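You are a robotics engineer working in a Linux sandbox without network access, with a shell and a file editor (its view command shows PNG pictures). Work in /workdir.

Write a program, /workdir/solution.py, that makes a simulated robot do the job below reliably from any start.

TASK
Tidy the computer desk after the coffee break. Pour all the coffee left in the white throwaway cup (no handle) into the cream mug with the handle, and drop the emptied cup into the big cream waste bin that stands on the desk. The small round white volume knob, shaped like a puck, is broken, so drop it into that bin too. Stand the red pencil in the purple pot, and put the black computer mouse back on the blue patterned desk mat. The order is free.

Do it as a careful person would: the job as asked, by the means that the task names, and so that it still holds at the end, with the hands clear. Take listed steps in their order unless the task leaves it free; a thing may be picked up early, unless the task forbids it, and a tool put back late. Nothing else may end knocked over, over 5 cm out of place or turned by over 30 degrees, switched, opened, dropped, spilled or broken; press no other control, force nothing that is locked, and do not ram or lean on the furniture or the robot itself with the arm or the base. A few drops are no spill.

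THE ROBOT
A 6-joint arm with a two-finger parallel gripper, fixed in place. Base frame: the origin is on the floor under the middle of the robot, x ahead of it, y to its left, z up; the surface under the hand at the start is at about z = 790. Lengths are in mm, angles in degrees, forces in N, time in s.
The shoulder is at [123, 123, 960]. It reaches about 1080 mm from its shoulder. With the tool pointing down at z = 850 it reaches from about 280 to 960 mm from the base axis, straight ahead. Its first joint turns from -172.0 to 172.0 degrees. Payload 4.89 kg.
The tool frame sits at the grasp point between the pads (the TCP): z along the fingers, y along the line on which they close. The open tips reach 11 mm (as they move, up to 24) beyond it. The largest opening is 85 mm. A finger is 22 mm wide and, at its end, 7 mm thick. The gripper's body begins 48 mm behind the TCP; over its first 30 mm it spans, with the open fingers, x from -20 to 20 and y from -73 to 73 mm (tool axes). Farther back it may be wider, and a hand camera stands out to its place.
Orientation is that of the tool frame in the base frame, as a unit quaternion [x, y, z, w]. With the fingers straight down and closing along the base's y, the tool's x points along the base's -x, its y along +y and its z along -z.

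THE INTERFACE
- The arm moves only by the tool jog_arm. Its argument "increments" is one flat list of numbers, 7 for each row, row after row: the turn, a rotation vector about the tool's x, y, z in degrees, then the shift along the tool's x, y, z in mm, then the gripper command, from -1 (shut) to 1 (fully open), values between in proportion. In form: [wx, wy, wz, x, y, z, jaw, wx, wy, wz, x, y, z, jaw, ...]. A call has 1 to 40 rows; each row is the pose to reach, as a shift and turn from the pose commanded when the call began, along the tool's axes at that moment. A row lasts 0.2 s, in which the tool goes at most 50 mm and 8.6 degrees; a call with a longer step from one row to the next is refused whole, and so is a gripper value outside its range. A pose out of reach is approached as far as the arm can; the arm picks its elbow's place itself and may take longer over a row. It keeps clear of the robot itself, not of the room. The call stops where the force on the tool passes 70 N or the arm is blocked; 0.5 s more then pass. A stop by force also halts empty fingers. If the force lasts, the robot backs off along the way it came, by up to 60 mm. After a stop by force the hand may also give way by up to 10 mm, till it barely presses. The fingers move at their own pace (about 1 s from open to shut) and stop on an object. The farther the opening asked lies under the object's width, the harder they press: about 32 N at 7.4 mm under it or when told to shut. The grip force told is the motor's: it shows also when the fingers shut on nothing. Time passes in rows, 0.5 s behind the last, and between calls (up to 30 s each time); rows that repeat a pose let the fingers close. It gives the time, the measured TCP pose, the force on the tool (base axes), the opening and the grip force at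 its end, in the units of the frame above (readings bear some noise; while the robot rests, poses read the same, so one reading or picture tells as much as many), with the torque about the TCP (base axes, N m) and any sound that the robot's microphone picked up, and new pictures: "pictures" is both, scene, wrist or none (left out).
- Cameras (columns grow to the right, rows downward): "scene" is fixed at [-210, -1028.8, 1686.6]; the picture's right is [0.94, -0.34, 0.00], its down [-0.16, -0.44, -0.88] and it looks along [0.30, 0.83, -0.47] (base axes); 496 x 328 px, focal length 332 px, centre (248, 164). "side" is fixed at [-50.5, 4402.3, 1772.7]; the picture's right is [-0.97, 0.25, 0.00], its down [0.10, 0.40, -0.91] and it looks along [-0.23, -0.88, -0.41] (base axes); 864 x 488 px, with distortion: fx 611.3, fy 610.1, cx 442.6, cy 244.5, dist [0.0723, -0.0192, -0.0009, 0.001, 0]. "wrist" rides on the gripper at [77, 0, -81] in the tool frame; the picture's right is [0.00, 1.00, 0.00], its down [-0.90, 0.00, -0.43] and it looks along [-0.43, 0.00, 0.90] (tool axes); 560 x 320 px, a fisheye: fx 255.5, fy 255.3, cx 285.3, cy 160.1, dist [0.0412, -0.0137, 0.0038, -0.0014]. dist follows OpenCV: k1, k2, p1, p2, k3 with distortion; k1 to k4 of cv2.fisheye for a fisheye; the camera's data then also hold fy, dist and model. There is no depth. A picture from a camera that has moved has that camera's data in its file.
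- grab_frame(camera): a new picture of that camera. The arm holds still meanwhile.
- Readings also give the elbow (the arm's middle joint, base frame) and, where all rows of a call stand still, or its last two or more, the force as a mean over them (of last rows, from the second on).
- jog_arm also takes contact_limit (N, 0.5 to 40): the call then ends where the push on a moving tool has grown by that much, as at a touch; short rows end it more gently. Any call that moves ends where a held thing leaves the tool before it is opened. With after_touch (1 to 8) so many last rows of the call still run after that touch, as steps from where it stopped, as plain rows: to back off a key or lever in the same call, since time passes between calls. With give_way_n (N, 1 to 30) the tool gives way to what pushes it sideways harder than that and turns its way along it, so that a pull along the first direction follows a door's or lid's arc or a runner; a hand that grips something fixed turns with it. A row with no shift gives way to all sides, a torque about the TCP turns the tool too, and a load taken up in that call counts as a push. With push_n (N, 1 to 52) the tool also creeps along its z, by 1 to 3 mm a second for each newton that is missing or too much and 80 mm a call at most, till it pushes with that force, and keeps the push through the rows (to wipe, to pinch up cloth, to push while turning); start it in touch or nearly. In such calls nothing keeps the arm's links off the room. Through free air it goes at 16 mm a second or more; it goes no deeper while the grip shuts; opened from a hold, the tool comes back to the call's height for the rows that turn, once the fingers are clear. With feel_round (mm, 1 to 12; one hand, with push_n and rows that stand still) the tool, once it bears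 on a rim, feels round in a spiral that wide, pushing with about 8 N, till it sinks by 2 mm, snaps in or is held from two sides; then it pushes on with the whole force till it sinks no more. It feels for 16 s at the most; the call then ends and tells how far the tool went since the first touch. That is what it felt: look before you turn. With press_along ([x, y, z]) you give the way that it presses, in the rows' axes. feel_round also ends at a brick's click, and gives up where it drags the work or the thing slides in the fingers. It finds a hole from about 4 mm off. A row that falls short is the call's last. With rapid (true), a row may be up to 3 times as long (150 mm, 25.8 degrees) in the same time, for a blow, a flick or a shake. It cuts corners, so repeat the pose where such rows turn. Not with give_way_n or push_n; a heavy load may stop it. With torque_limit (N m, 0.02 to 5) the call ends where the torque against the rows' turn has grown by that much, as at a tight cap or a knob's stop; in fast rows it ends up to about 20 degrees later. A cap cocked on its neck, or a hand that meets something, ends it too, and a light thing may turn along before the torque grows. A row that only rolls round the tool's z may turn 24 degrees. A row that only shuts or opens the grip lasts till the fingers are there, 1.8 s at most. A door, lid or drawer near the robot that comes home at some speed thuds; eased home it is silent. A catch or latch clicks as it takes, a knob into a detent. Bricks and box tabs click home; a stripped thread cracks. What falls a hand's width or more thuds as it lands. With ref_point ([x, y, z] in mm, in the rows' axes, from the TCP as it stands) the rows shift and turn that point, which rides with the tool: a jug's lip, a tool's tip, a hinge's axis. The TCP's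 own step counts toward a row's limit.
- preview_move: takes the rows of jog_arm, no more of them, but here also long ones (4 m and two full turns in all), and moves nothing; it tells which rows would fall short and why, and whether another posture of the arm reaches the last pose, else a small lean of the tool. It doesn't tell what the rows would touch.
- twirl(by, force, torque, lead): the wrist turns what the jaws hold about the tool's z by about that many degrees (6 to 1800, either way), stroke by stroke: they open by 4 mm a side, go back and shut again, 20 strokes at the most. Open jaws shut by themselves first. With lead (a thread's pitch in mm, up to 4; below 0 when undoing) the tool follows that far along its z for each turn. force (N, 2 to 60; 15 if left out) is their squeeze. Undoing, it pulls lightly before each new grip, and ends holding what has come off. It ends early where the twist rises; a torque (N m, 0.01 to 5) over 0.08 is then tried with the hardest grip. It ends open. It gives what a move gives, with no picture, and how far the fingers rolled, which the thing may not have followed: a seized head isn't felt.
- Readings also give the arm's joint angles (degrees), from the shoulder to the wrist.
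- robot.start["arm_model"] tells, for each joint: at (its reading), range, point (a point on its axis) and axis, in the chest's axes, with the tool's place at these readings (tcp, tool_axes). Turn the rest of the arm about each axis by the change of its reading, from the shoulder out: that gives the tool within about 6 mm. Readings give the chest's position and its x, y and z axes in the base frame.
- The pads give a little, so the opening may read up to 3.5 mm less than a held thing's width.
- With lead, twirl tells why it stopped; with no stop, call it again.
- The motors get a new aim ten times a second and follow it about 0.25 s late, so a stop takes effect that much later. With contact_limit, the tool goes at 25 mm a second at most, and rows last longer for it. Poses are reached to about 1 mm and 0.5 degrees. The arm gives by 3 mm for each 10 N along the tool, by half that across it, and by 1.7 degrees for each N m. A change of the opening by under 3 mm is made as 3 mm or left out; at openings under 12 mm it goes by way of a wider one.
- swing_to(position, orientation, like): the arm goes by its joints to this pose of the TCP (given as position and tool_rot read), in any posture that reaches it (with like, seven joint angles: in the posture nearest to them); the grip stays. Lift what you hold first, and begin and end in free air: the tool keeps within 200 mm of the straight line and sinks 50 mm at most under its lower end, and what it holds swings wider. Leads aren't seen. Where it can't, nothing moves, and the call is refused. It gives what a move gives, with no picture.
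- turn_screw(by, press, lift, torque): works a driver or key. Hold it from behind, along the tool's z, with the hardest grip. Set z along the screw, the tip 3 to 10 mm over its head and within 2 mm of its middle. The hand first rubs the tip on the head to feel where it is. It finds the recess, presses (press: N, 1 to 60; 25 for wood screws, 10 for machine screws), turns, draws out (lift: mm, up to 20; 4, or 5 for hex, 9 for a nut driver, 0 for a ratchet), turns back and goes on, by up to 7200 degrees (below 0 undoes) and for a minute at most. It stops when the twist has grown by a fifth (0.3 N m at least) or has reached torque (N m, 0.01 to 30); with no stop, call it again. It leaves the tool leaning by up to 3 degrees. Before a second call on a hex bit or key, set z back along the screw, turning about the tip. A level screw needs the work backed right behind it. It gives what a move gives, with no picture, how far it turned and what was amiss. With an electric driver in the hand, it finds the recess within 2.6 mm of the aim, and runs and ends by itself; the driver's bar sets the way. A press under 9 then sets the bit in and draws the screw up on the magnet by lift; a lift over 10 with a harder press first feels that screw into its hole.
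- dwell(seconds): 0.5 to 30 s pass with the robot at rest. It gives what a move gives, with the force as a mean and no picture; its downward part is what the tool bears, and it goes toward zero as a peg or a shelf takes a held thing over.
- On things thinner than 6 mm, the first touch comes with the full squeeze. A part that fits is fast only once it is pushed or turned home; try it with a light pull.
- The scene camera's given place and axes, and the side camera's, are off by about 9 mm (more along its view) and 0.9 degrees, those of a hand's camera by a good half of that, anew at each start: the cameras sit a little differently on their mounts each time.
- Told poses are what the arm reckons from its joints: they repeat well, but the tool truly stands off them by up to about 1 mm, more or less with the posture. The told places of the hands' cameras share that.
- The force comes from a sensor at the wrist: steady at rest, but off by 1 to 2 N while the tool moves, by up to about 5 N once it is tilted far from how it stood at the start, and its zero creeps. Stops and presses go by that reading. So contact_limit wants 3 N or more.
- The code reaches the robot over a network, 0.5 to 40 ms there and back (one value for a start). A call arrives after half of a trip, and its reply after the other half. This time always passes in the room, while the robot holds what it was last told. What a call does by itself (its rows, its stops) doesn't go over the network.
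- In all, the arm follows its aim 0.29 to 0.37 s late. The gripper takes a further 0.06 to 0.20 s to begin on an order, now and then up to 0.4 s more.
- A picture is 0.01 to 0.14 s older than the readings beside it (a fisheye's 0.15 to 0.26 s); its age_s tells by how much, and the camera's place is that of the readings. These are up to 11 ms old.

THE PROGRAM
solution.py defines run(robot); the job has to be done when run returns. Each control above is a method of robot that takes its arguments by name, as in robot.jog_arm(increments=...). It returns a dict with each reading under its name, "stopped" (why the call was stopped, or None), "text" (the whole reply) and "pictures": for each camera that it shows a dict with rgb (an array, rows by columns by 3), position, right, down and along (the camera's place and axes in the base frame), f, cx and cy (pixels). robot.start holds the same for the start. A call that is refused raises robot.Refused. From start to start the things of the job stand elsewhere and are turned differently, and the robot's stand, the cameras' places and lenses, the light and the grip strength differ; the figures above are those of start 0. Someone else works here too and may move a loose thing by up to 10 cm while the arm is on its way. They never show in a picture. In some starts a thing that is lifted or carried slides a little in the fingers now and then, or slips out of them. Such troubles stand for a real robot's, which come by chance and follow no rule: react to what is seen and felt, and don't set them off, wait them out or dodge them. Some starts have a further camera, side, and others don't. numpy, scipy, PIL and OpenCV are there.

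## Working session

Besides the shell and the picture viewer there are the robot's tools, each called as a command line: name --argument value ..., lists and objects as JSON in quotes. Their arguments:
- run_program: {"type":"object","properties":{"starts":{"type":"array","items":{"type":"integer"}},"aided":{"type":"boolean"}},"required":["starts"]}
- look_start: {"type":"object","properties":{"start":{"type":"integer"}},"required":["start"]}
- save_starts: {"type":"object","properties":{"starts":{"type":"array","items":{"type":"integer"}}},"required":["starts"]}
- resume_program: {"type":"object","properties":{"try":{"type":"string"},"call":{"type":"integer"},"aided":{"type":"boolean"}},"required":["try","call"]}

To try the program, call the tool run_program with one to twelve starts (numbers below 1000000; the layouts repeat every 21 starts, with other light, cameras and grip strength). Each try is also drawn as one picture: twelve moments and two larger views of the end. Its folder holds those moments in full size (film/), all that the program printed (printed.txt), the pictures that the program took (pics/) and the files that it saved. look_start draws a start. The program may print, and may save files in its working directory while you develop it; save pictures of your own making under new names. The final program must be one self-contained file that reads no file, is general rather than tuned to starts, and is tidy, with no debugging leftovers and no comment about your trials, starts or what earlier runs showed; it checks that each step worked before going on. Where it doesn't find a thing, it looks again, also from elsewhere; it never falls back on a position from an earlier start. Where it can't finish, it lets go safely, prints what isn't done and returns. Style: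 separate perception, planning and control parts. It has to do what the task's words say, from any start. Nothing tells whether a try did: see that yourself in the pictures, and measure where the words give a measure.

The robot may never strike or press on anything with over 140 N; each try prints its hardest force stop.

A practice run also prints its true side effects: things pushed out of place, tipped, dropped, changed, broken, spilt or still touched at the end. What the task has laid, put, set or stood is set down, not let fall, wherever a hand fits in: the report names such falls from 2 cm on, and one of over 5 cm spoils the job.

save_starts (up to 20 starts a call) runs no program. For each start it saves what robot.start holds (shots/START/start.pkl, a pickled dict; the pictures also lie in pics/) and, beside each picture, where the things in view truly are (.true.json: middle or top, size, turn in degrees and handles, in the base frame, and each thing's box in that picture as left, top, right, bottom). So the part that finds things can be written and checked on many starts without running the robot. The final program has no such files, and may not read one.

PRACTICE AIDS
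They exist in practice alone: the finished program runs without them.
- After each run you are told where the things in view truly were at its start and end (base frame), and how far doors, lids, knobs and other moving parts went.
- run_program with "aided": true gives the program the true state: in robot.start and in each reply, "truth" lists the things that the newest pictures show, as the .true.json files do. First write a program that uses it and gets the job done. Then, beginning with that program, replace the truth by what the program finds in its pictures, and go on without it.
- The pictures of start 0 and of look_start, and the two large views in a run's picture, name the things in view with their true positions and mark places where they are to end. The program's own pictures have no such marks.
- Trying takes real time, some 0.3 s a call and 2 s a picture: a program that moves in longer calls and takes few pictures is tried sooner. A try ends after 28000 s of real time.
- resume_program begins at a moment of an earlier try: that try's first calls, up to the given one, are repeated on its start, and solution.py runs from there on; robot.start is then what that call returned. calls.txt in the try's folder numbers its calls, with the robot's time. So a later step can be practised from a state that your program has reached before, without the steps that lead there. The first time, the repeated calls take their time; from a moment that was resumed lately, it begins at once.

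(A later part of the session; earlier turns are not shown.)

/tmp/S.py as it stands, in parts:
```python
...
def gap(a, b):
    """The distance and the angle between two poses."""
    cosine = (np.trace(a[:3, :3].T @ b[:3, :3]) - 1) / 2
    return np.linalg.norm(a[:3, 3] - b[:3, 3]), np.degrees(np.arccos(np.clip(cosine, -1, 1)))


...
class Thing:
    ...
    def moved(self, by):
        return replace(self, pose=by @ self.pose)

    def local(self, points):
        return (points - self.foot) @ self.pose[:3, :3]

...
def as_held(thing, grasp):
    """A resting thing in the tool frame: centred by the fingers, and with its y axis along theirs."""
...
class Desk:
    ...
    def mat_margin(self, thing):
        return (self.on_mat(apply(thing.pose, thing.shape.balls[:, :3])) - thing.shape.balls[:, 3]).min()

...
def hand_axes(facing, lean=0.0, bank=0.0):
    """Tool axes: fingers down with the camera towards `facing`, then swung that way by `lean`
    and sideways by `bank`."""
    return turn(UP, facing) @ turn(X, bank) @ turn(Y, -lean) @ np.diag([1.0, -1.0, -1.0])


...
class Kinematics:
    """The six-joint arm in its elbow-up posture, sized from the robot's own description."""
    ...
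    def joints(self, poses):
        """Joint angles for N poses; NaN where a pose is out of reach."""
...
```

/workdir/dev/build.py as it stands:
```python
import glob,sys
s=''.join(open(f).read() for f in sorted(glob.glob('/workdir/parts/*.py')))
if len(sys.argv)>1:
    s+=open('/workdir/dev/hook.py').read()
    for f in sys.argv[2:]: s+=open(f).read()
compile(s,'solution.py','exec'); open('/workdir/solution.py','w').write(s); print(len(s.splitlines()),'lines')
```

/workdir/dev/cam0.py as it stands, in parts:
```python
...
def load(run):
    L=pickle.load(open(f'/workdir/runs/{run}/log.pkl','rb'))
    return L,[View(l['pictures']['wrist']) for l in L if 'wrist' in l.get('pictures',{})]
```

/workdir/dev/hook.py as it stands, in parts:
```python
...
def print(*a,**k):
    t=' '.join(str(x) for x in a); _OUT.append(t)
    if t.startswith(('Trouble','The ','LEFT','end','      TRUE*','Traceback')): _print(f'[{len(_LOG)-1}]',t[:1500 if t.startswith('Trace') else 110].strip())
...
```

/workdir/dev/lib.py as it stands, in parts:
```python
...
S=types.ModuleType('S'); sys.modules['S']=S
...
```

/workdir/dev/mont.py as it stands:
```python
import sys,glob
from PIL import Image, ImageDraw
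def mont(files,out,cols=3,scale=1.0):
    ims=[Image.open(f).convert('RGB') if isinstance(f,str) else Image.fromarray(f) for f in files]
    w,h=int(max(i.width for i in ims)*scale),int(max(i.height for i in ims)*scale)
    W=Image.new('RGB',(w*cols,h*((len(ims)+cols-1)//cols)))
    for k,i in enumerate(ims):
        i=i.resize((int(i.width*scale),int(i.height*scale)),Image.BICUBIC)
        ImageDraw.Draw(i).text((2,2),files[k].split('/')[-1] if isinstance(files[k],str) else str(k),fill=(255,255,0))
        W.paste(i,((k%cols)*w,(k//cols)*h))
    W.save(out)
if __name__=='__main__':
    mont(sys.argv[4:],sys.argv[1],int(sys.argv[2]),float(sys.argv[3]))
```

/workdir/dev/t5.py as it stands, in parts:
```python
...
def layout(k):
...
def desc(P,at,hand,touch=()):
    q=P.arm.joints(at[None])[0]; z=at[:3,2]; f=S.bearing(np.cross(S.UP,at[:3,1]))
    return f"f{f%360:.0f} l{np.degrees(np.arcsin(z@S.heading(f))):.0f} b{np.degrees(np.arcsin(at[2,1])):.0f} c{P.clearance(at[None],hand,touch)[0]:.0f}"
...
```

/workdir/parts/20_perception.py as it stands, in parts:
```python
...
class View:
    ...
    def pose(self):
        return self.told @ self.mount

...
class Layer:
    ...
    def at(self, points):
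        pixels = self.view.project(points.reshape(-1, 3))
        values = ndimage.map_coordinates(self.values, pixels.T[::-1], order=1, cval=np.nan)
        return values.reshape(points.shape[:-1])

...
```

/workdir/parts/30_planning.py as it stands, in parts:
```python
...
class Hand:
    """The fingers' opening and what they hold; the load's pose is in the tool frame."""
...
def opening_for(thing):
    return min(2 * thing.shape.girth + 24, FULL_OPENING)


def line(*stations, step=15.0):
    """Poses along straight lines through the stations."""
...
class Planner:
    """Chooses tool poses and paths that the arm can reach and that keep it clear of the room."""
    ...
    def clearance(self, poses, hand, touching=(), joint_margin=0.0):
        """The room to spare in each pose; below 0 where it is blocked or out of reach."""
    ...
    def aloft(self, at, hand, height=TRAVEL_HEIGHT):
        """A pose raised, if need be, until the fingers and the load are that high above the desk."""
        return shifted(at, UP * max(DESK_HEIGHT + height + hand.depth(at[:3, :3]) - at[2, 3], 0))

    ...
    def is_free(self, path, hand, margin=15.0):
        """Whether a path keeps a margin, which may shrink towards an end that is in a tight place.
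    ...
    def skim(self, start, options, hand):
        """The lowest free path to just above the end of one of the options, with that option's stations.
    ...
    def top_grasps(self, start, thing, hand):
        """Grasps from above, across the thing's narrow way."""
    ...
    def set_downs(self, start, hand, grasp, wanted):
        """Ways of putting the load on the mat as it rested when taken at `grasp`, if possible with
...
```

```bash
cd /workdir && cat parts/20_perception.py
```

```text
# --------------------------------------------------------------------------------------------------
# Perception
# --------------------------------------------------------------------------------------------------

def blueness(r, g, b):
    return 2.5 * (b - (r + g) / 2) / (b + (r + g) / 2 + 20)


def warm_light(r, g, b):
    return np.log(r + g + 20) - 1.5 * np.maximum(np.log((b + 5) / (r + 5)), 0)


def paleness(r, g, b):
    """High on white and cream, in light and in shade alike."""
    return np.clip(warm_light(r, g, b), 4.0, 5.8) - 4.0


def creaminess(r, g, b):
    """Higher on bright cream than on the pale floor."""
    return 1.5 * np.maximum(warm_light(r, g, b) - 4.5, 0)


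def purpleness(r, g, b):
    return np.log((b + 4) / (g + 4)) + 2 * np.clip(np.log((r + 4) / (g + 4)), -0.2, 0.15)


def redness(r, g, b):
    return 4 * np.maximum((r - g - 0.3 * np.maximum(b - g, 0)) / (r + g + b + 30), 0)


def greenness(r, g, b):
    return np.log(g + 20)


def greyness(r, g, b):
    """High on neutral black; lower on the reddish brown desk and on the blue mat."""
    r, g, b = (np.log(cv2.GaussianBlur(channel, (0, 0), 1.2) + 3) for channel in (r, g, b))
    return -np.minimum(np.maximum(4 * (r - b) + 8 * (r - g), 6 * (2 * b - r - g) - 2), 3)


COLOURS = {"mat": blueness, "bin": creaminess, "mug": paleness, "cup": paleness, "knob": paleness,
           "pot": purpleness, "pencil": redness, "mouse": greyness}
COLOURED_PARTS = {"bin": replace(SHAPES["bin"], band=(0, 219)), "pencil": replace(SHAPES["pencil"], band=(19, 155))}
DESK_TOP = (-190, 200), (-860, 470)
KEYBOARD, WRIST_REST = 28.0, 12.0
MAT_BLUE = 0.4
EDGE = 0.25


class View:
    """One picture of the wrist camera with its fisheye model. `mount` corrects the told pose."""

    def __init__(self, picture, opening):
        self.rgb = np.asarray(picture["rgb"])
        axes = Rotation.from_matrix(np.c_[picture["right"], picture["down"], picture["along"]])
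        self.told = pose(picture["position"], axes.as_matrix())
        self.focal = np.array([picture["f"], picture["fy"]])
        self.centre = np.array([picture["cx"], picture["cy"]])
        self.lens = np.r_[np.array(picture["dist"])[::-1], 1]
        self.opening = opening
        self.mount = np.eye(4)
        self.colours = {}

    @property
    def pose(self):
        return self.told @ self.mount

    @property
    def eye(self):
        return self.pose[:3, 3]

    def _bend(self, angle):
        return angle * np.polyval(self.lens, angle ** 2)

    def _pixels(self, local):
        off_axis = np.hypot(local[..., 0], local[..., 1]) + 1e-9
        angle = np.minimum(np.arctan2(off_axis, local[..., 2]), 1.5)
        return self.centre + self.focal * local[..., :2] * (self._bend(angle) / off_axis)[..., None]

    def project(self, points):
        return self._pixels((points - self.eye) @ self.pose[:3, :3])

    def sight_lines(self, pixels):
        """Unit vectors in the camera's own axes."""
        flat = (pixels - self.centre) / self.focal
        angles = np.linspace(0, 1.5, 600)
        angle = np.interp(np.linalg.norm(flat, axis=-1), self._bend(angles), angles)[..., None]
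        return np.concatenate([unit(flat) * np.sin(angle), np.cos(angle)], -1)

    @property
    def blind(self):
        """The pixels that show the hand itself or lie outside the lens's circle."""
        rows, columns = np.indices(self.rgb.shape[:2])
        mask = np.hypot(columns - self.centre[0], rows - self.centre[1]) > 1.1 * self.focal[0]
        mask = mask.astype(np.uint8)
        to_camera = np.linalg.inv(CAMERA @ self.mount)
        for corners in finger_boxes(self.opening):
            cv2.fillConvexPoly(mask, cv2.convexHull(self._pixels(apply(to_camera, corners)).astype(np.int32)), 1)
        return mask > 0

    def covered(self, things, margin):
        """The pixels within the outlines of things."""
        mask = np.zeros(self.rgb.shape[:2], np.uint8)
        for thing in things:
            line = apply(thing.pose, thing.shape.outline(thing.local(self.eye)[None], 16)[0])
            if ((line - self.eye) @ self.pose[:3, 2]).min() > 0:
                pixels = [np.round(self.project(line)).astype(np.int32)]
                cv2.fillPoly(mask, pixels, 1)
                cv2.polylines(mask, pixels, True, 1, 2 * margin + 1)
        return mask > 0

    def layer(self, colour, others=()):
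        if colour not in self.colours:
            self.colours[colour] = colour(*cv2.split(self.rgb.astype(np.float32)))
        return Layer(self, np.where(self.blind | self.covered(others, 2), np.nan, self.colours[colour]))


@dataclass
class Layer:
    """How much each pixel of a view has a certain colour; NaN where that is hidden."""
    view: View
    values: np.ndarray

    def at(self, points):
        pixels = self.view.project(points.reshape(-1, 3))
        values = ndimage.map_coordinates(self.values, pixels.T[::-1], order=1, cval=np.nan)
        return values.reshape(points.shape[:-1])

    def across_outline(self, shape, poses, steps, offsets, grain):
        """Samples across the outline of a shape in N poses, at offsets from inside to outside.
        These count in pixels, or in steps of `grain` where pixels are finer. Also gives the
        outline's points, their outward steps and the lengths that they stand for."""
        eye = self.view.eye
        eyes = np.einsum("nij,ni->nj", poses[:, :3, :3], eye - poses[:, :3, 3])
        line = shape.outline(eyes, steps) @ poses[:, :3, :3].transpose(0, 2, 1) + poses[:, None, :3, 3]
        following = np.roll(line, -1, axis=1)
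        points = (line + following) / 2
        pixel = np.maximum(np.linalg.norm(eye - points, axis=-1, keepdims=True) / self.view.focal[0], grain)
        outward = np.cross(following - line, unit(eye - points))
        lengths = np.linalg.norm(outward / pixel, axis=-1)
        outward = unit(outward) * pixel
        return self.at(points[:, :, None] + outward[:, :, None] * offsets[:, None]), points, outward, lengths


def twist(change):
    """The pose for three shifts and a rotation vector."""
    return pose(change[:3], Rotation.from_rotvec(change[3:6], degrees=True).as_matrix())


def matched_sight_lines(views):
    """For each pair of views, the sight lines to the spots that both show, and which are blue."""
    sift, matcher, spots = cv2.SIFT_create(contrastThreshold=0.015), cv2.BFMatcher(), []
    for view in views:
        keys, marks = sift.detectAndCompute(cv2.cvtColor(view.rgb, cv2.COLOR_RGB2GRAY), np.uint8(~view.blind))
        if len(keys) > 10:
            pixels = np.array([key.pt for key in keys]) - 0.25
            blue = ndimage.minimum_filter(view.layer(blueness).values > MAT_BLUE, 9)
            spots.append((view, view.sight_lines(pixels), marks, blue[tuple(pixels.T[::-1].astype(int))]))
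    for (a, lines_a, marks_a, blue), (b, lines_b, marks_b, _) in combinations(spots, 2):
        pairs = [(best.queryIdx, best.trainIdx) for best, second in matcher.knnMatch(marks_a, marks_b, k=2)
                 if best.distance < 0.7 * second.distance]
        if pairs and np.linalg.norm(a.eye - b.eye) > 40:
            in_a, in_b = np.array(pairs).T
            yield a, lines_a[in_a], b, lines_b[in_b], blue[in_a]


def calibrate(views):
    """How the camera sits on its mount: sight lines to one spot must meet, blue ones on the mat."""
    matches = list(matched_sight_lines(views))
    spread = np.array([5, 5, 5, 0.5, 0.5, 0.5])

    def errors(change):
        mount, found = twist(change), [0.2 * change / spread]
        for a, lines_a, b, lines_b, blue in matches:
            ends = [(view.told @ mount, lines) for view, lines in ((a, lines_a), (b, lines_b))]
            (eye_a, rays_a), (eye_b, rays_b) = ((at[:3, 3], lines @ at[:3, :3].T) for at, lines in ends)
            fan_a, fan_b = np.cross(unit(eye_b - eye_a), rays_a), np.cross(unit(eye_b - eye_a), rays_b)
            found.append(a.focal[0] * (fan_a * rays_b).sum(1) / np.sqrt((fan_a ** 2 + fan_b ** 2).sum(1)))
            hits = [eye + rays * (DESK_HEIGHT + MAT.height - eye[2]) / np.minimum(rays[:, 2:], -0.05)
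                    for eye, rays in ((eye_a, rays_a[blue]), (eye_b, rays_b[blue]))]
            found.append((hits[0] - hits[1]) @ unit(eye_b - eye_a) / 4)
        return np.concatenate(found)

    change = np.zeros(6)
    for tolerance in (3.0, 1.0, 0.3):
        change = least_squares(errors, change, loss="cauchy", f_scale=tolerance, x_scale=spread, max_nfev=40).x
    return twist(change)


@dataclass
class Sighting:
    """A fitted thing, the share of its outline that the best view shows, and how much of all that
    is shown lies on edges."""
    thing: Thing
    in_view: float
    support: float

    @property
    def likely(self):
        return self.in_view > 0.3 and self.support > 0.5

    @property
    def sure(self):
        return self.in_view > 0.3 and self.support > 0.72


def contrast(layers, thing, poses, step):
    """How well a thing's outline, in each of N poses, parts the colour inside from that outside."""
    shape = COLOURED_PARTS.get(thing.name, thing.shape)
    score, seen = np.zeros(len(poses)), np.full(len(poses), 0.25 * len(layers))
    for layer in layers:
        samples, _, _, lengths = layer.across_outline(shape, poses, 6, np.array([-2.5, 2.5]), 0.3 * step)
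        fall = samples[..., 0] - samples[..., 1]
        weights = np.isfinite(fall) * lengths / (lengths.sum(1, keepdims=True) + 1e-9)
        score += (weights * np.clip(np.nan_to_num(fall) / 0.5, -1, 1)).sum(1)
        seen += weights.sum(1)
    return score / seen


def edges(layer, thing, grain):
    """Where the colour falls off near a thing's outline: points, steps, offsets, strengths, lengths."""
    shape, offsets = COLOURED_PARTS.get(thing.name, thing.shape), np.arange(-7, 7.1, 0.5)
    samples, points, outward, lengths = (
        part[0] for part in layer.across_outline(shape, thing.pose[None], 20, offsets, grain))
    fall, offsets = np.maximum(np.nan_to_num(samples[:, :-6] - samples[:, 6:]), 0), offsets[3:-3]
    best = offsets[np.argmax(fall / (1 + (offsets / 5) ** 2), axis=1)]
    peak = fall * (np.abs(offsets - best[:, None]) < 1.6)
    found = (peak ** 3 @ offsets) / ((peak ** 3).sum(1) + 1e-12)
    visible = np.isfinite(samples[:, 9:-9]).all(1)
    return points, outward, found, peak.max(1), lengths * visible, lengths


def fit(layers, thing, spread, grains=(2.0, 1.5, 1.0, 0.5, 0, 0)):
    """Moves a thing onto the edges near its outline. `spread` is how far it may be off, as shifts
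    along and turns about its own axes. The outline may also swell by a pixel, as blur makes it."""
    change, swell, start = np.zeros(6), 0.0, thing.pose
    for grain in grains:
        parts = [edges(layer, thing, grain) for layer in layers]
        points, outward, found, strength, visible, _ = map(np.concatenate, zip(*parts))
        per_mm = outward @ thing.pose[:3, :3] / ((outward ** 2).sum(1, keepdims=True) + 1e-12)
        slopes = np.c_[per_mm, np.radians(np.cross(thing.local(points), per_mm))] * spread
        misfit = found - swell
        for tolerance in (4.0, 2.0, 1.0, 0.7):
            weights = 0.3 * visible * np.clip(strength / EDGE - 0.5, 0, 1) / (1 + (misfit / tolerance) ** 2)
            weighted = slopes.T * weights
            step = np.linalg.solve(weighted @ slopes + np.eye(6), weighted @ (found - swell) - change)
            swell = np.clip(weights @ (found - slopes @ step) / (weights.sum() + 3), -1, 1)
            misfit = found - swell - slopes @ step
        change += step
        thing = replace(thing, pose=start @ twist(change * spread))
    on_edge = (strength > EDGE) & (np.abs(misfit) < 1.2 + 0.8 / np.maximum(np.linalg.norm(outward, axis=1), 0.2))
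    in_view = max(shown.sum() / (lengths.sum() + 1e-9) for *_, shown, lengths in parts)
    return Sighting(thing, in_view, visible @ on_edge / (visible.sum() + 1e-9))


def settle(layers, thing):
    """Fits a thing that rests on a level surface."""
    vertical = np.abs(thing.pose[2, :3]) > 0.7
    return fit(layers, thing, np.r_[12.0 * ~vertical, 12.0 * vertical])


def best_guesses(layers, stances, places, step):
    """The few most promising ways of putting one of the stances at one of the places."""
    scores = np.zeros((len(stances), len(places)))
    for row, stance in zip(scores, stances):
        poses = np.tile(stance.pose, (len(places), 1, 1))
        poses[:, :3, 3] += places
        row[:] = contrast(layers, stance, poses, step)
    for _ in range(4):
        which, where = np.unravel_index(np.argmax(scores), scores.shape)
        if scores[which, where] > 0.1:
            yield stances[which].moved(pose(places[where]))
        scores[:, np.linalg.norm(places - places[where], axis=1) < 2.5 * step] = 0


def best_sighting(layers, guesses):
    """The best fit among those seen nearly whole; half an outline fits too many other things."""
    sightings = [settle(layers, guess) for guess in guesses]
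    return max((sighting for sighting in sightings if sighting.sure and sighting.in_view > 0.75), default=None,
               key=lambda sighting: sighting.support + 0.2 * sighting.in_view)


def patches(mask, points, least_area):
    """Middle, long direction, length and width of each patch of a mask over a grid of points."""
    labels, count = ndimage.label(mask, np.ones((3, 3)))
    cell = np.linalg.norm(points[1, 0, :2] - points[0, 0, :2])
    for label in 1 + np.flatnonzero(np.bincount(labels.ravel(), minlength=count + 1)[1:] * cell ** 2 > least_area):
        middle, (length, width), angle = cv2.minAreaRect(points[labels == label][:, :2].astype(np.float32))
        yield np.r_[middle, 0], angle + 90 * (width > length), max(length, width) + cell, min(length, width) + cell


def blend(layers, points):
    """The mean over the layers that show each point; 0 where none does."""
    samples = np.array([layer.at(points) for layer in layers])
    return np.nansum(samples, 0) / np.maximum(np.isfinite(samples).sum(0), 1)


def find_mat(views):
    layers = [view.layer(blueness) for view in views]
    ahead, left = np.mgrid[150:1200:6, -1000:1000:6]
    points = np.stack([ahead, left, np.full(ahead.shape, DESK_HEIGHT)], -1)
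    found = list(patches(blend(layers, points) > MAT_BLUE, points, 50000))
    if not found:
        return None
    middle, angle, _, _ = max(found, key=lambda patch: patch[2] * patch[3])
    stances = [Thing("mat", MAT, pose(axes=turn(UP, wrap(angle + 90, 180) + off))) for off in np.arange(-9, 10, 1.5)]
    places = middle + np.array(list(product(range(-60, 61, 12), range(-96, 97, 12), [DESK_HEIGHT])))
    sightings = [settle(layers, guess) for guess in best_guesses(layers, stances, places, 16)]
    best = max(sightings, key=lambda sighting: sighting.support * sighting.in_view, default=None)
    return best.thing if best and best.support > 0.5 else None


def agreement(patterns):
    """How alike the fine detail of several pictures of one plane is, up to 1."""
    details = []
    for pattern in patterns:
        seen = np.isfinite(pattern)
        fine, coarse = (ndimage.gaussian_filter(np.nan_to_num(pattern), blur)
                        / (ndimage.gaussian_filter(1.0 * seen, blur) + 1e-6) for blur in (0.8, 3))
        details.append(np.where(seen, fine - coarse, np.nan))
    power, others = np.nansum(np.square(details), 0), np.isfinite(details).sum(0) - 1
    shared = np.nansum(details, 0) ** 2 - power
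    return ndimage.uniform_filter(shared, 11) / (ndimage.uniform_filter(power * others, 11) + 1e-5)


def find_clutter(views, desk):
    """What else lies on the mat: things that hide its blue, and blue ones that stand above it."""
    points = desk.grid((6 - MAT.length / 2, MAT.length / 2 - 4), (6 - MAT.width / 2, MAT.width / 2 - 4), 2)
    layers = [(view.layer(blueness, desk.besides()), view.layer(greenness)) for view in views]
    flat, high = points + MAT.height * UP, points + (MAT.height + WRIST_REST) * UP
    on_mat, above = (agreement([np.where(blue.at(plane) > MAT_BLUE, green.at(plane), np.nan) for blue, green in layers])
                     for plane in (flat, high))
    blues = np.array([blue.at(flat) for blue, _ in layers])
    hidden = ndimage.binary_opening((blues < MAT_BLUE).any(0) & ~(blues > MAT_BLUE).any(0), iterations=4)
    raised = ndimage.binary_opening(ndimage.gaussian_filter(above - on_mat, 3) > 0.1, iterations=8) & ~hidden
    level = desk.mat.top[2] * UP
    return [Thing("clutter", Block(length + edge, width + edge, height), pose(middle + level, turn(UP, angle)))
            for mask, height, edge in ((hidden, KEYBOARD, 6), (raised, WRIST_REST, -22))
            for middle, angle, length, width in patches(mask, points, 4000)]


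def with_handle(mug, views):
    """The mug, turned so that its x axis points to the handle."""
    angles = np.arange(0, 360, 5)
    bars = np.array([[mug.foot + 70 * heading(angle) + level * UP for level in (40, 50, 60)] for angle in angles])
    pale = np.array([view.layer(paleness).at(bars).mean(1) for view in views])
    scores = np.ma.masked_invalid(pale).min(0).filled(0)
    return standing("mug", mug.foot, angles[np.argmax(ndimage.uniform_filter1d(scores, 3, mode="wrap"))])


def pencil_guesses(layers, desk):
    """Pencils along red streaks; a streak that is too short may be either end of one."""
    points = desk.dropped(desk.grid(*DESK_TOP, 2)) + 4 * UP
    red, (low, high) = blend(layers, points), COLOURED_PARTS["pencil"].band
    for level in (0.2, 0.35, 0.5):
        for middle, angle, length, width in patches(red > level, points, 200):
            missing = max(high - low - length, 0)
            if 70 < length < 200 and width < 30:
                for slide in {-missing / 2, 0, missing / 2}:
                    yield lying("pencil", desk.dropped(middle + slide * heading(angle)), angle)


def find(name, views, desk, held=(), toppled=False):
    """Looks for a thing where it was last seen, then near there, or else all over the desk."""
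    layers = [view.layer(COLOURS[name], [*desk.besides(name), *held]) for view in views]
    last = desk.things.get(name)
    in_place = last and settle(layers, last)
    if in_place and in_place.sure:
        return in_place.thing
    if name == "pencil":
        guesses = pencil_guesses(layers, desk)
    else:
        step = 14 if name == "bin" else 9
        places = desk.dropped(desk.grid(*DESK_TOP, step)).reshape(-1, 3)
        if last:
            away = np.linalg.norm(places - last.middle, axis=1)
            places = places[away < away.min() + 130]
        stances = [standing(name, 0 * UP, angle) for angle in range(0, 180, 20 if name == "mouse" else 180)]
        if toppled and name != "mouse":
            stances += [lying(name, 0 * UP, angle) for angle in range(0, 360 if name == "cup" else 180, 30)]
        guesses = best_guesses(layers, stances, places, step)
    sighting = best_sighting(layers, guesses)
    if sighting is None and in_place and in_place.likely and gap(in_place.thing.pose, last.pose)[0] < 8:
        sighting = in_place
    return sighting and sighting.thing


def is_gone(thing, view, desk, held=()):
    """Whether the place of a thing is well in view, but does not show it."""
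    sighting = settle([view.layer(COLOURS[thing.name], [*desk.besides(thing.name), *held])], thing)
    return sighting.in_view > 0.6 and sighting.support < 0.4


def find_in_hand(load, view):
    """Where a held thing sits now. It can hardly move along its y axis, on which the fingers close."""
    layers = [view.layer(COLOURS[load.name])]
    guesses = [load.moved(pose(slide * load.axis)) for slide in (0, -8, 8)]
    sightings = [fit(layers, guess, np.array([2, 1, 6, 1, 2, 0])) for guess in guesses]
    best = max(sightings, key=lambda sighting: sighting.support - 0.006 * sum(gap(sighting.thing.pose, load.pose)))
    return best.thing if best.likely else None


def brightness(r, g, b):
    return (r + g + b) / 3


def floor_shade(vessel, view):
    """How light the floor of a cup is against its rim, seen through its mouth; coffee is dark."""
    shape = vessel.shape
    floor = np.vstack([ring(share * shape.foot, 6, 24) for share in (0.2, 0.45, 0.7)])
    eye = vessel.local(view.eye)
    at_mouth = floor + (eye - floor) * (shape.height - 6) / (eye[2] - 6)
    floor = floor[np.hypot(at_mouth[:, 0], at_mouth[:, 1]) < shape.top - 7]
    layer = view.layer(brightness)
    below, rim = (layer.at(apply(vessel.pose, points)) for points in (floor, ring(shape.top - 4, shape.height - 8, 36)))
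    if min(np.isfinite(below).sum(), np.isfinite(rim).sum()) < 5:
        raise Trouble(f"the floor of the {vessel.name} is not to be seen")
    return np.nanpercentile(below, 30) / np.nanmedian(rim)


def litter_area(waste_bin, view):
    """How much of the bin's dark floor is covered by something lighter, in mm squared."""
    cells = np.array(list(product(range(-66, 67, 3), range(-66, 67, 3), [25])))
    shades = view.layer(brightness).at(apply(waste_bin.pose, cells[np.hypot(cells[:, 0], cells[:, 1]) < 66]))
    shades = shades[np.isfinite(shades)]
    return 9.0 * (shades > 1.5 * np.percentile(shades, 20) + 6).sum() if len(shades) else 0.0


def pencil_in_pot(pot, view):
    """The pencil as it stands in the pot, if there is a red streak that rises out of its mouth."""
    shape, layer, best, best_score = SHAPES["pencil"], view.layer(redness), None, 0.2
    tops = np.vstack([ring(pot.shape.top - inset, pot.shape.height, 48) for inset in (7, 14, 22)])
    feet = np.vstack([ring(radius, 4, 12) for radius in (10, pot.shape.foot - 4)])
    for foot in feet:
        axes = unit(tops - foot)
        line = apply(pot.pose, foot + axes[:, None] * np.arange(95, 150, 4)[:, None])
        aside = 9 * unit(np.cross(line - view.eye, axes[:, None] @ pot.pose[:3, :3].T))
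        streak = layer.at(line) - np.fmax(layer.at(line + aside), layer.at(line - aside))
        scores = np.clip(np.nan_to_num(streak), -0.6, 0.6).mean(1)
        if scores.max() > best_score:
            tilt = Rotation.align_vectors(axes[np.argmax(scores)], UP)[0].as_matrix()
            best, best_score = Thing("pencil", shape, pot.pose @ pose(foot, tilt)), scores.max()
    return best
```

```bash
cd /workdir/dev && cat > t50.py <<'E'
from lib import *
import t5
rng=np.random.default_rng(1)
def one(k,s,D):
    P=S.Planner(S.Kinematics(s),D); cur=S.pose(D.at(-100,100)+400*S.UP,S.hand_axes(180,10))
    th=D.things['mouse']; h=S.Hand(S.opening_for(th)); oo=P.top_grasps(cur,th,h)
    if not oo: return 'no grasp'
    g=oo[0].stations[-1]; del D.things['mouse']; h=S.Hand(2*th.shape.girth,S.as_held(th,g))
    t0=time.time(); opts=P.set_downs(g,h,g,30); t1=time.time(); r=P.skim(g,opts,h); t2=time.time()
    if r is None: return f'NO SKIM of {len(opts)} {t1-t0:.1f} {t2-t1:.1f} from {np.round(D.mat.local(th.middle))[:2]}'
    path,st=r; e=h.load.moved(st[-1])
    return f'from {np.round(D.mat.local(th.middle))[:2]} to {np.round(D.mat.local(e.middle))[:2]} turn {S.gap(g,st[-1])[1]:.0f} h {path[len(path)//2][2,3]-g[2,3]:.0f} room {P.clearance(path,h).min():.0f} margin {D.mat_margin(e):.0f} opt {[o.stations is st for o in opts].index(True)}/{len(opts)} {t1-t0:.1f}s {t2-t1:.1f}s'
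for k in range(21):
    s,D=t5.layout(k); print(k,one(k,s,D),flush=True)
E
python3 t50.py
```

```text
0 from [  -2. -547.] to [ -10. -360.] turn 23 h 15 room 26 margin 27 opt 0/6 0.3s 0.0s
1 from [ 105. -490.] to [ -10. -360.] turn 10 h 15 room 19 margin 27 opt 0/6 0.3s 0.0s
2 from [ 105. -490.] to [ -10. -320.] turn 112 h 30 room 3 margin 42 opt 11/17 0.4s 0.2s
3 from [ 125. -507.] to [ -10. -360.] turn 13 h 15 room 14 margin 27 opt 0/6 0.3s 0.0s
4 from [  91. -489.] to [ -10. -360.] turn 5 h 15 room 23 margin 27 opt 0/6 0.3s 0.0s
5 from [  26. -505.] to [ -10. -360.] turn 20 h 15 room 31 margin 27 opt 0/6 0.3s 0.0s
6 from [  95. -474.] to [ -10. -360.] turn 10 h 15 room 22 margin 27 opt 0/6 0.3s 0.0s
7 from [ -14. -491.] to [ -10. -360.] turn 72 h 15 room 31 margin 27 opt 0/6 0.3s 0.0s
8 from [  75. -478.] to [ -10. -360.] turn 0 h 15 room 27 margin 27 opt 0/6 0.3s 0.0s
9 from [ -69. -538.] to [ -20. -360.] turn 73 h 15 room 32 margin 27 opt 0/6 0.3s 0.0s
10 from [ -17. -485.] to [ -20. -360.] turn 2 h 15 room 24 margin 27 opt 0/6 0.3s 0.0s
   no bin
11 from [ 105. -490.] to [ -10. -360.] turn 10 h 15 room 19 margin 27 opt 0/6 0.3s 0.0s
12 from [ 116. -467.] to [ -10. -360.] turn 9 h 15 room 17 margin 27 opt 0/6 0.3s 0.0s
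13 from [ -22. -464.] to [ -20. -360.] turn 2 h 15 room 32 margin 27 opt 0/6 0.3s 0.0s
14 from [ 137. -478.] to [ -10. -360.] turn 7 h 15 room 10 margin 27 opt 0/6 0.3s 0.0s
15 from [ 118. -494.] to [ -10. -360.] turn 1 h 15 room 16 margin 27 opt 0/6 0.2s 0.0s
16 from [ 105. -490.] to [ -10. -360.] turn 10 h 15 room 19 margin 27 opt 0/6 0.3s 0.0s
17 from [ 105. -490.] to [ -10. -360.] turn 10 h 15 room 19 margin 27 opt 0/6 0.3s 0.0s
18 from [ -27. -525.] to [ -20. -360.] turn 75 h 15 room 32 margin 27 opt 0/6 0.3s 0.0s
19 from [ -77. -489.] to [ -20. -360.] turn 6 h 15 room 32 margin 27 opt 0/6 0.3s 0.0s
20 from [-103. -476.] to [ -20. -360.] turn 27 h 15 room 32 margin 27 opt 0/6 0.3s 0.0s
```

```bash
cd /workdir/dev && cat > t51.py <<'E'
from lib import *
import t5
s,D=t5.layout(2)
P=S.Planner(S.Kinematics(s),D); cur=S.pose(D.at(-100,100)+400*S.UP,S.hand_axes(180,10))
th=D.things['mouse']; h=S.Hand(S.opening_for(th)); oo=P.top_grasps(cur,th,h)
print(D.mat.local(D.things['bin'].foot), th.course)
g=oo[0].stations[-1]; print(t5.desc(P,g,h,['mouse']),np.round(P.arm.joints(g[None]))); del D.things['mouse']; h=S.Hand(2*th.shape.girth,S.as_held(th,g))
opts=P.set_downs(g,h,g,30)
for o in opts:
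    e=h.load.moved(o.stations[-1]); r=[]
    for H in (15,30,50,80):
        path=S.line(g,*(P.aloft(a,h,H) for a in (g,o.stations[-1]))); r.append((round(float(np.nan_to_num(P.clearance(path,h).min(),neginf=-99))),bool(P.is_free(path,h,8))))
    print(np.round(D.mat.local(e.middle))[:2],round(S.gap(g,o.stations[-1])[1]),round(o.price),np.round(P.arm.joints(o.stations[-1][None])),r)
E
python3 t51.py
```

```text
[ -94. -561.    0.] -9.999999999999998
f158 l30 b0 c3 [[-37.  50.  65.  86.  97. -13.]]
[ -10. -360.] 158 16 [[-46.  21. 139. 182.  69. 138.]] [(-46, False), (-42, False), (-28, False), (-21, False)]
[ -10. -360.] 158 20 [[-46.  21. 139. 182.  69. 138.]] [(-46, False), (-42, False), (-28, False), (-21, False)]
[ -10. -350.] 67 21 [[-23.  27. 112. 127. 118. -65.]] [(-6, False), (3, False), (3, True), (3, True)]
[ -40. -370.] 158 30 [[-50.  19. 142. 182.  67. 134.]] [(-46, False), (-40, False), (-41, False), (-29, False)]
[ -40. -370.] 158 27 [[-50.  19. 142. 182.  67. 134.]] [(-46, False), (-40, False), (-41, False), (-29, False)]
[  10. -360.] 158 24 [[-44.  23. 136. 182.  70. 140.]] [(-46, False), (-33, False), (-26, False), (-13, False)]
[ -20. -350.] 158 25 [[-46.  20. 141. 183.  69. 138.]] [(-46, False), (-41, False), (-28, False), (-20, False)]
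[ -10. -350.] 67 24 [[-23.  27. 112. 127. 118. -65.]] [(-6, False), (3, False), (3, True), (3, True)]
[  10. -360.] 158 28 [[-44.  23. 136. 182.  70. 140.]] [(-46, False), (-33, False), (-26, False), (-13, False)]
[ -20. -350.] 158 29 [[-46.  20. 141. 183.  69. 138.]] [(-46, False), (-41, False), (-28, False), (-20, False)]
[ -30. -360.] 67 31 [[-25.  25. 115. 129. 118. -67.]] [(-11, False), (3, False), (3, True), (3, True)]
[ -10. -320.] 112 25 [[ -20.   24.  128.  162.  118. -112.]] [(-1, False), (3, True), (3, True), (3, True)]
[   0. -330.] 112 19 [[ -20.   25.  126.  162.  118. -113.]] [(0, False), (3, True), (3, True), (3, True)]
[ -10. -320.] 112 29 [[ -20.   24.  128.  162.  118. -112.]] [(-1, False), (3, True), (3, True), (3, True)]
[   0. -330.] 112 22 [[ -20.   25.  126.  162.  118. -113.]] [(0, False), (3, True), (3, True), (3, True)]
[ -20. -330.] 67 27 [[-21.  25. 114. 126. 117. -63.]] [(-5, False), (3, True), (3, True), (3, True)]
[ -20. -330.] 67 31 [[-21.  25. 114. 126. 117. -63.]] [(-5, False), (3, True), (3, True), (3, True)]
```

```bash
cd /workdir && python3 dev/build.py dev
```

```text
1783 lines
```

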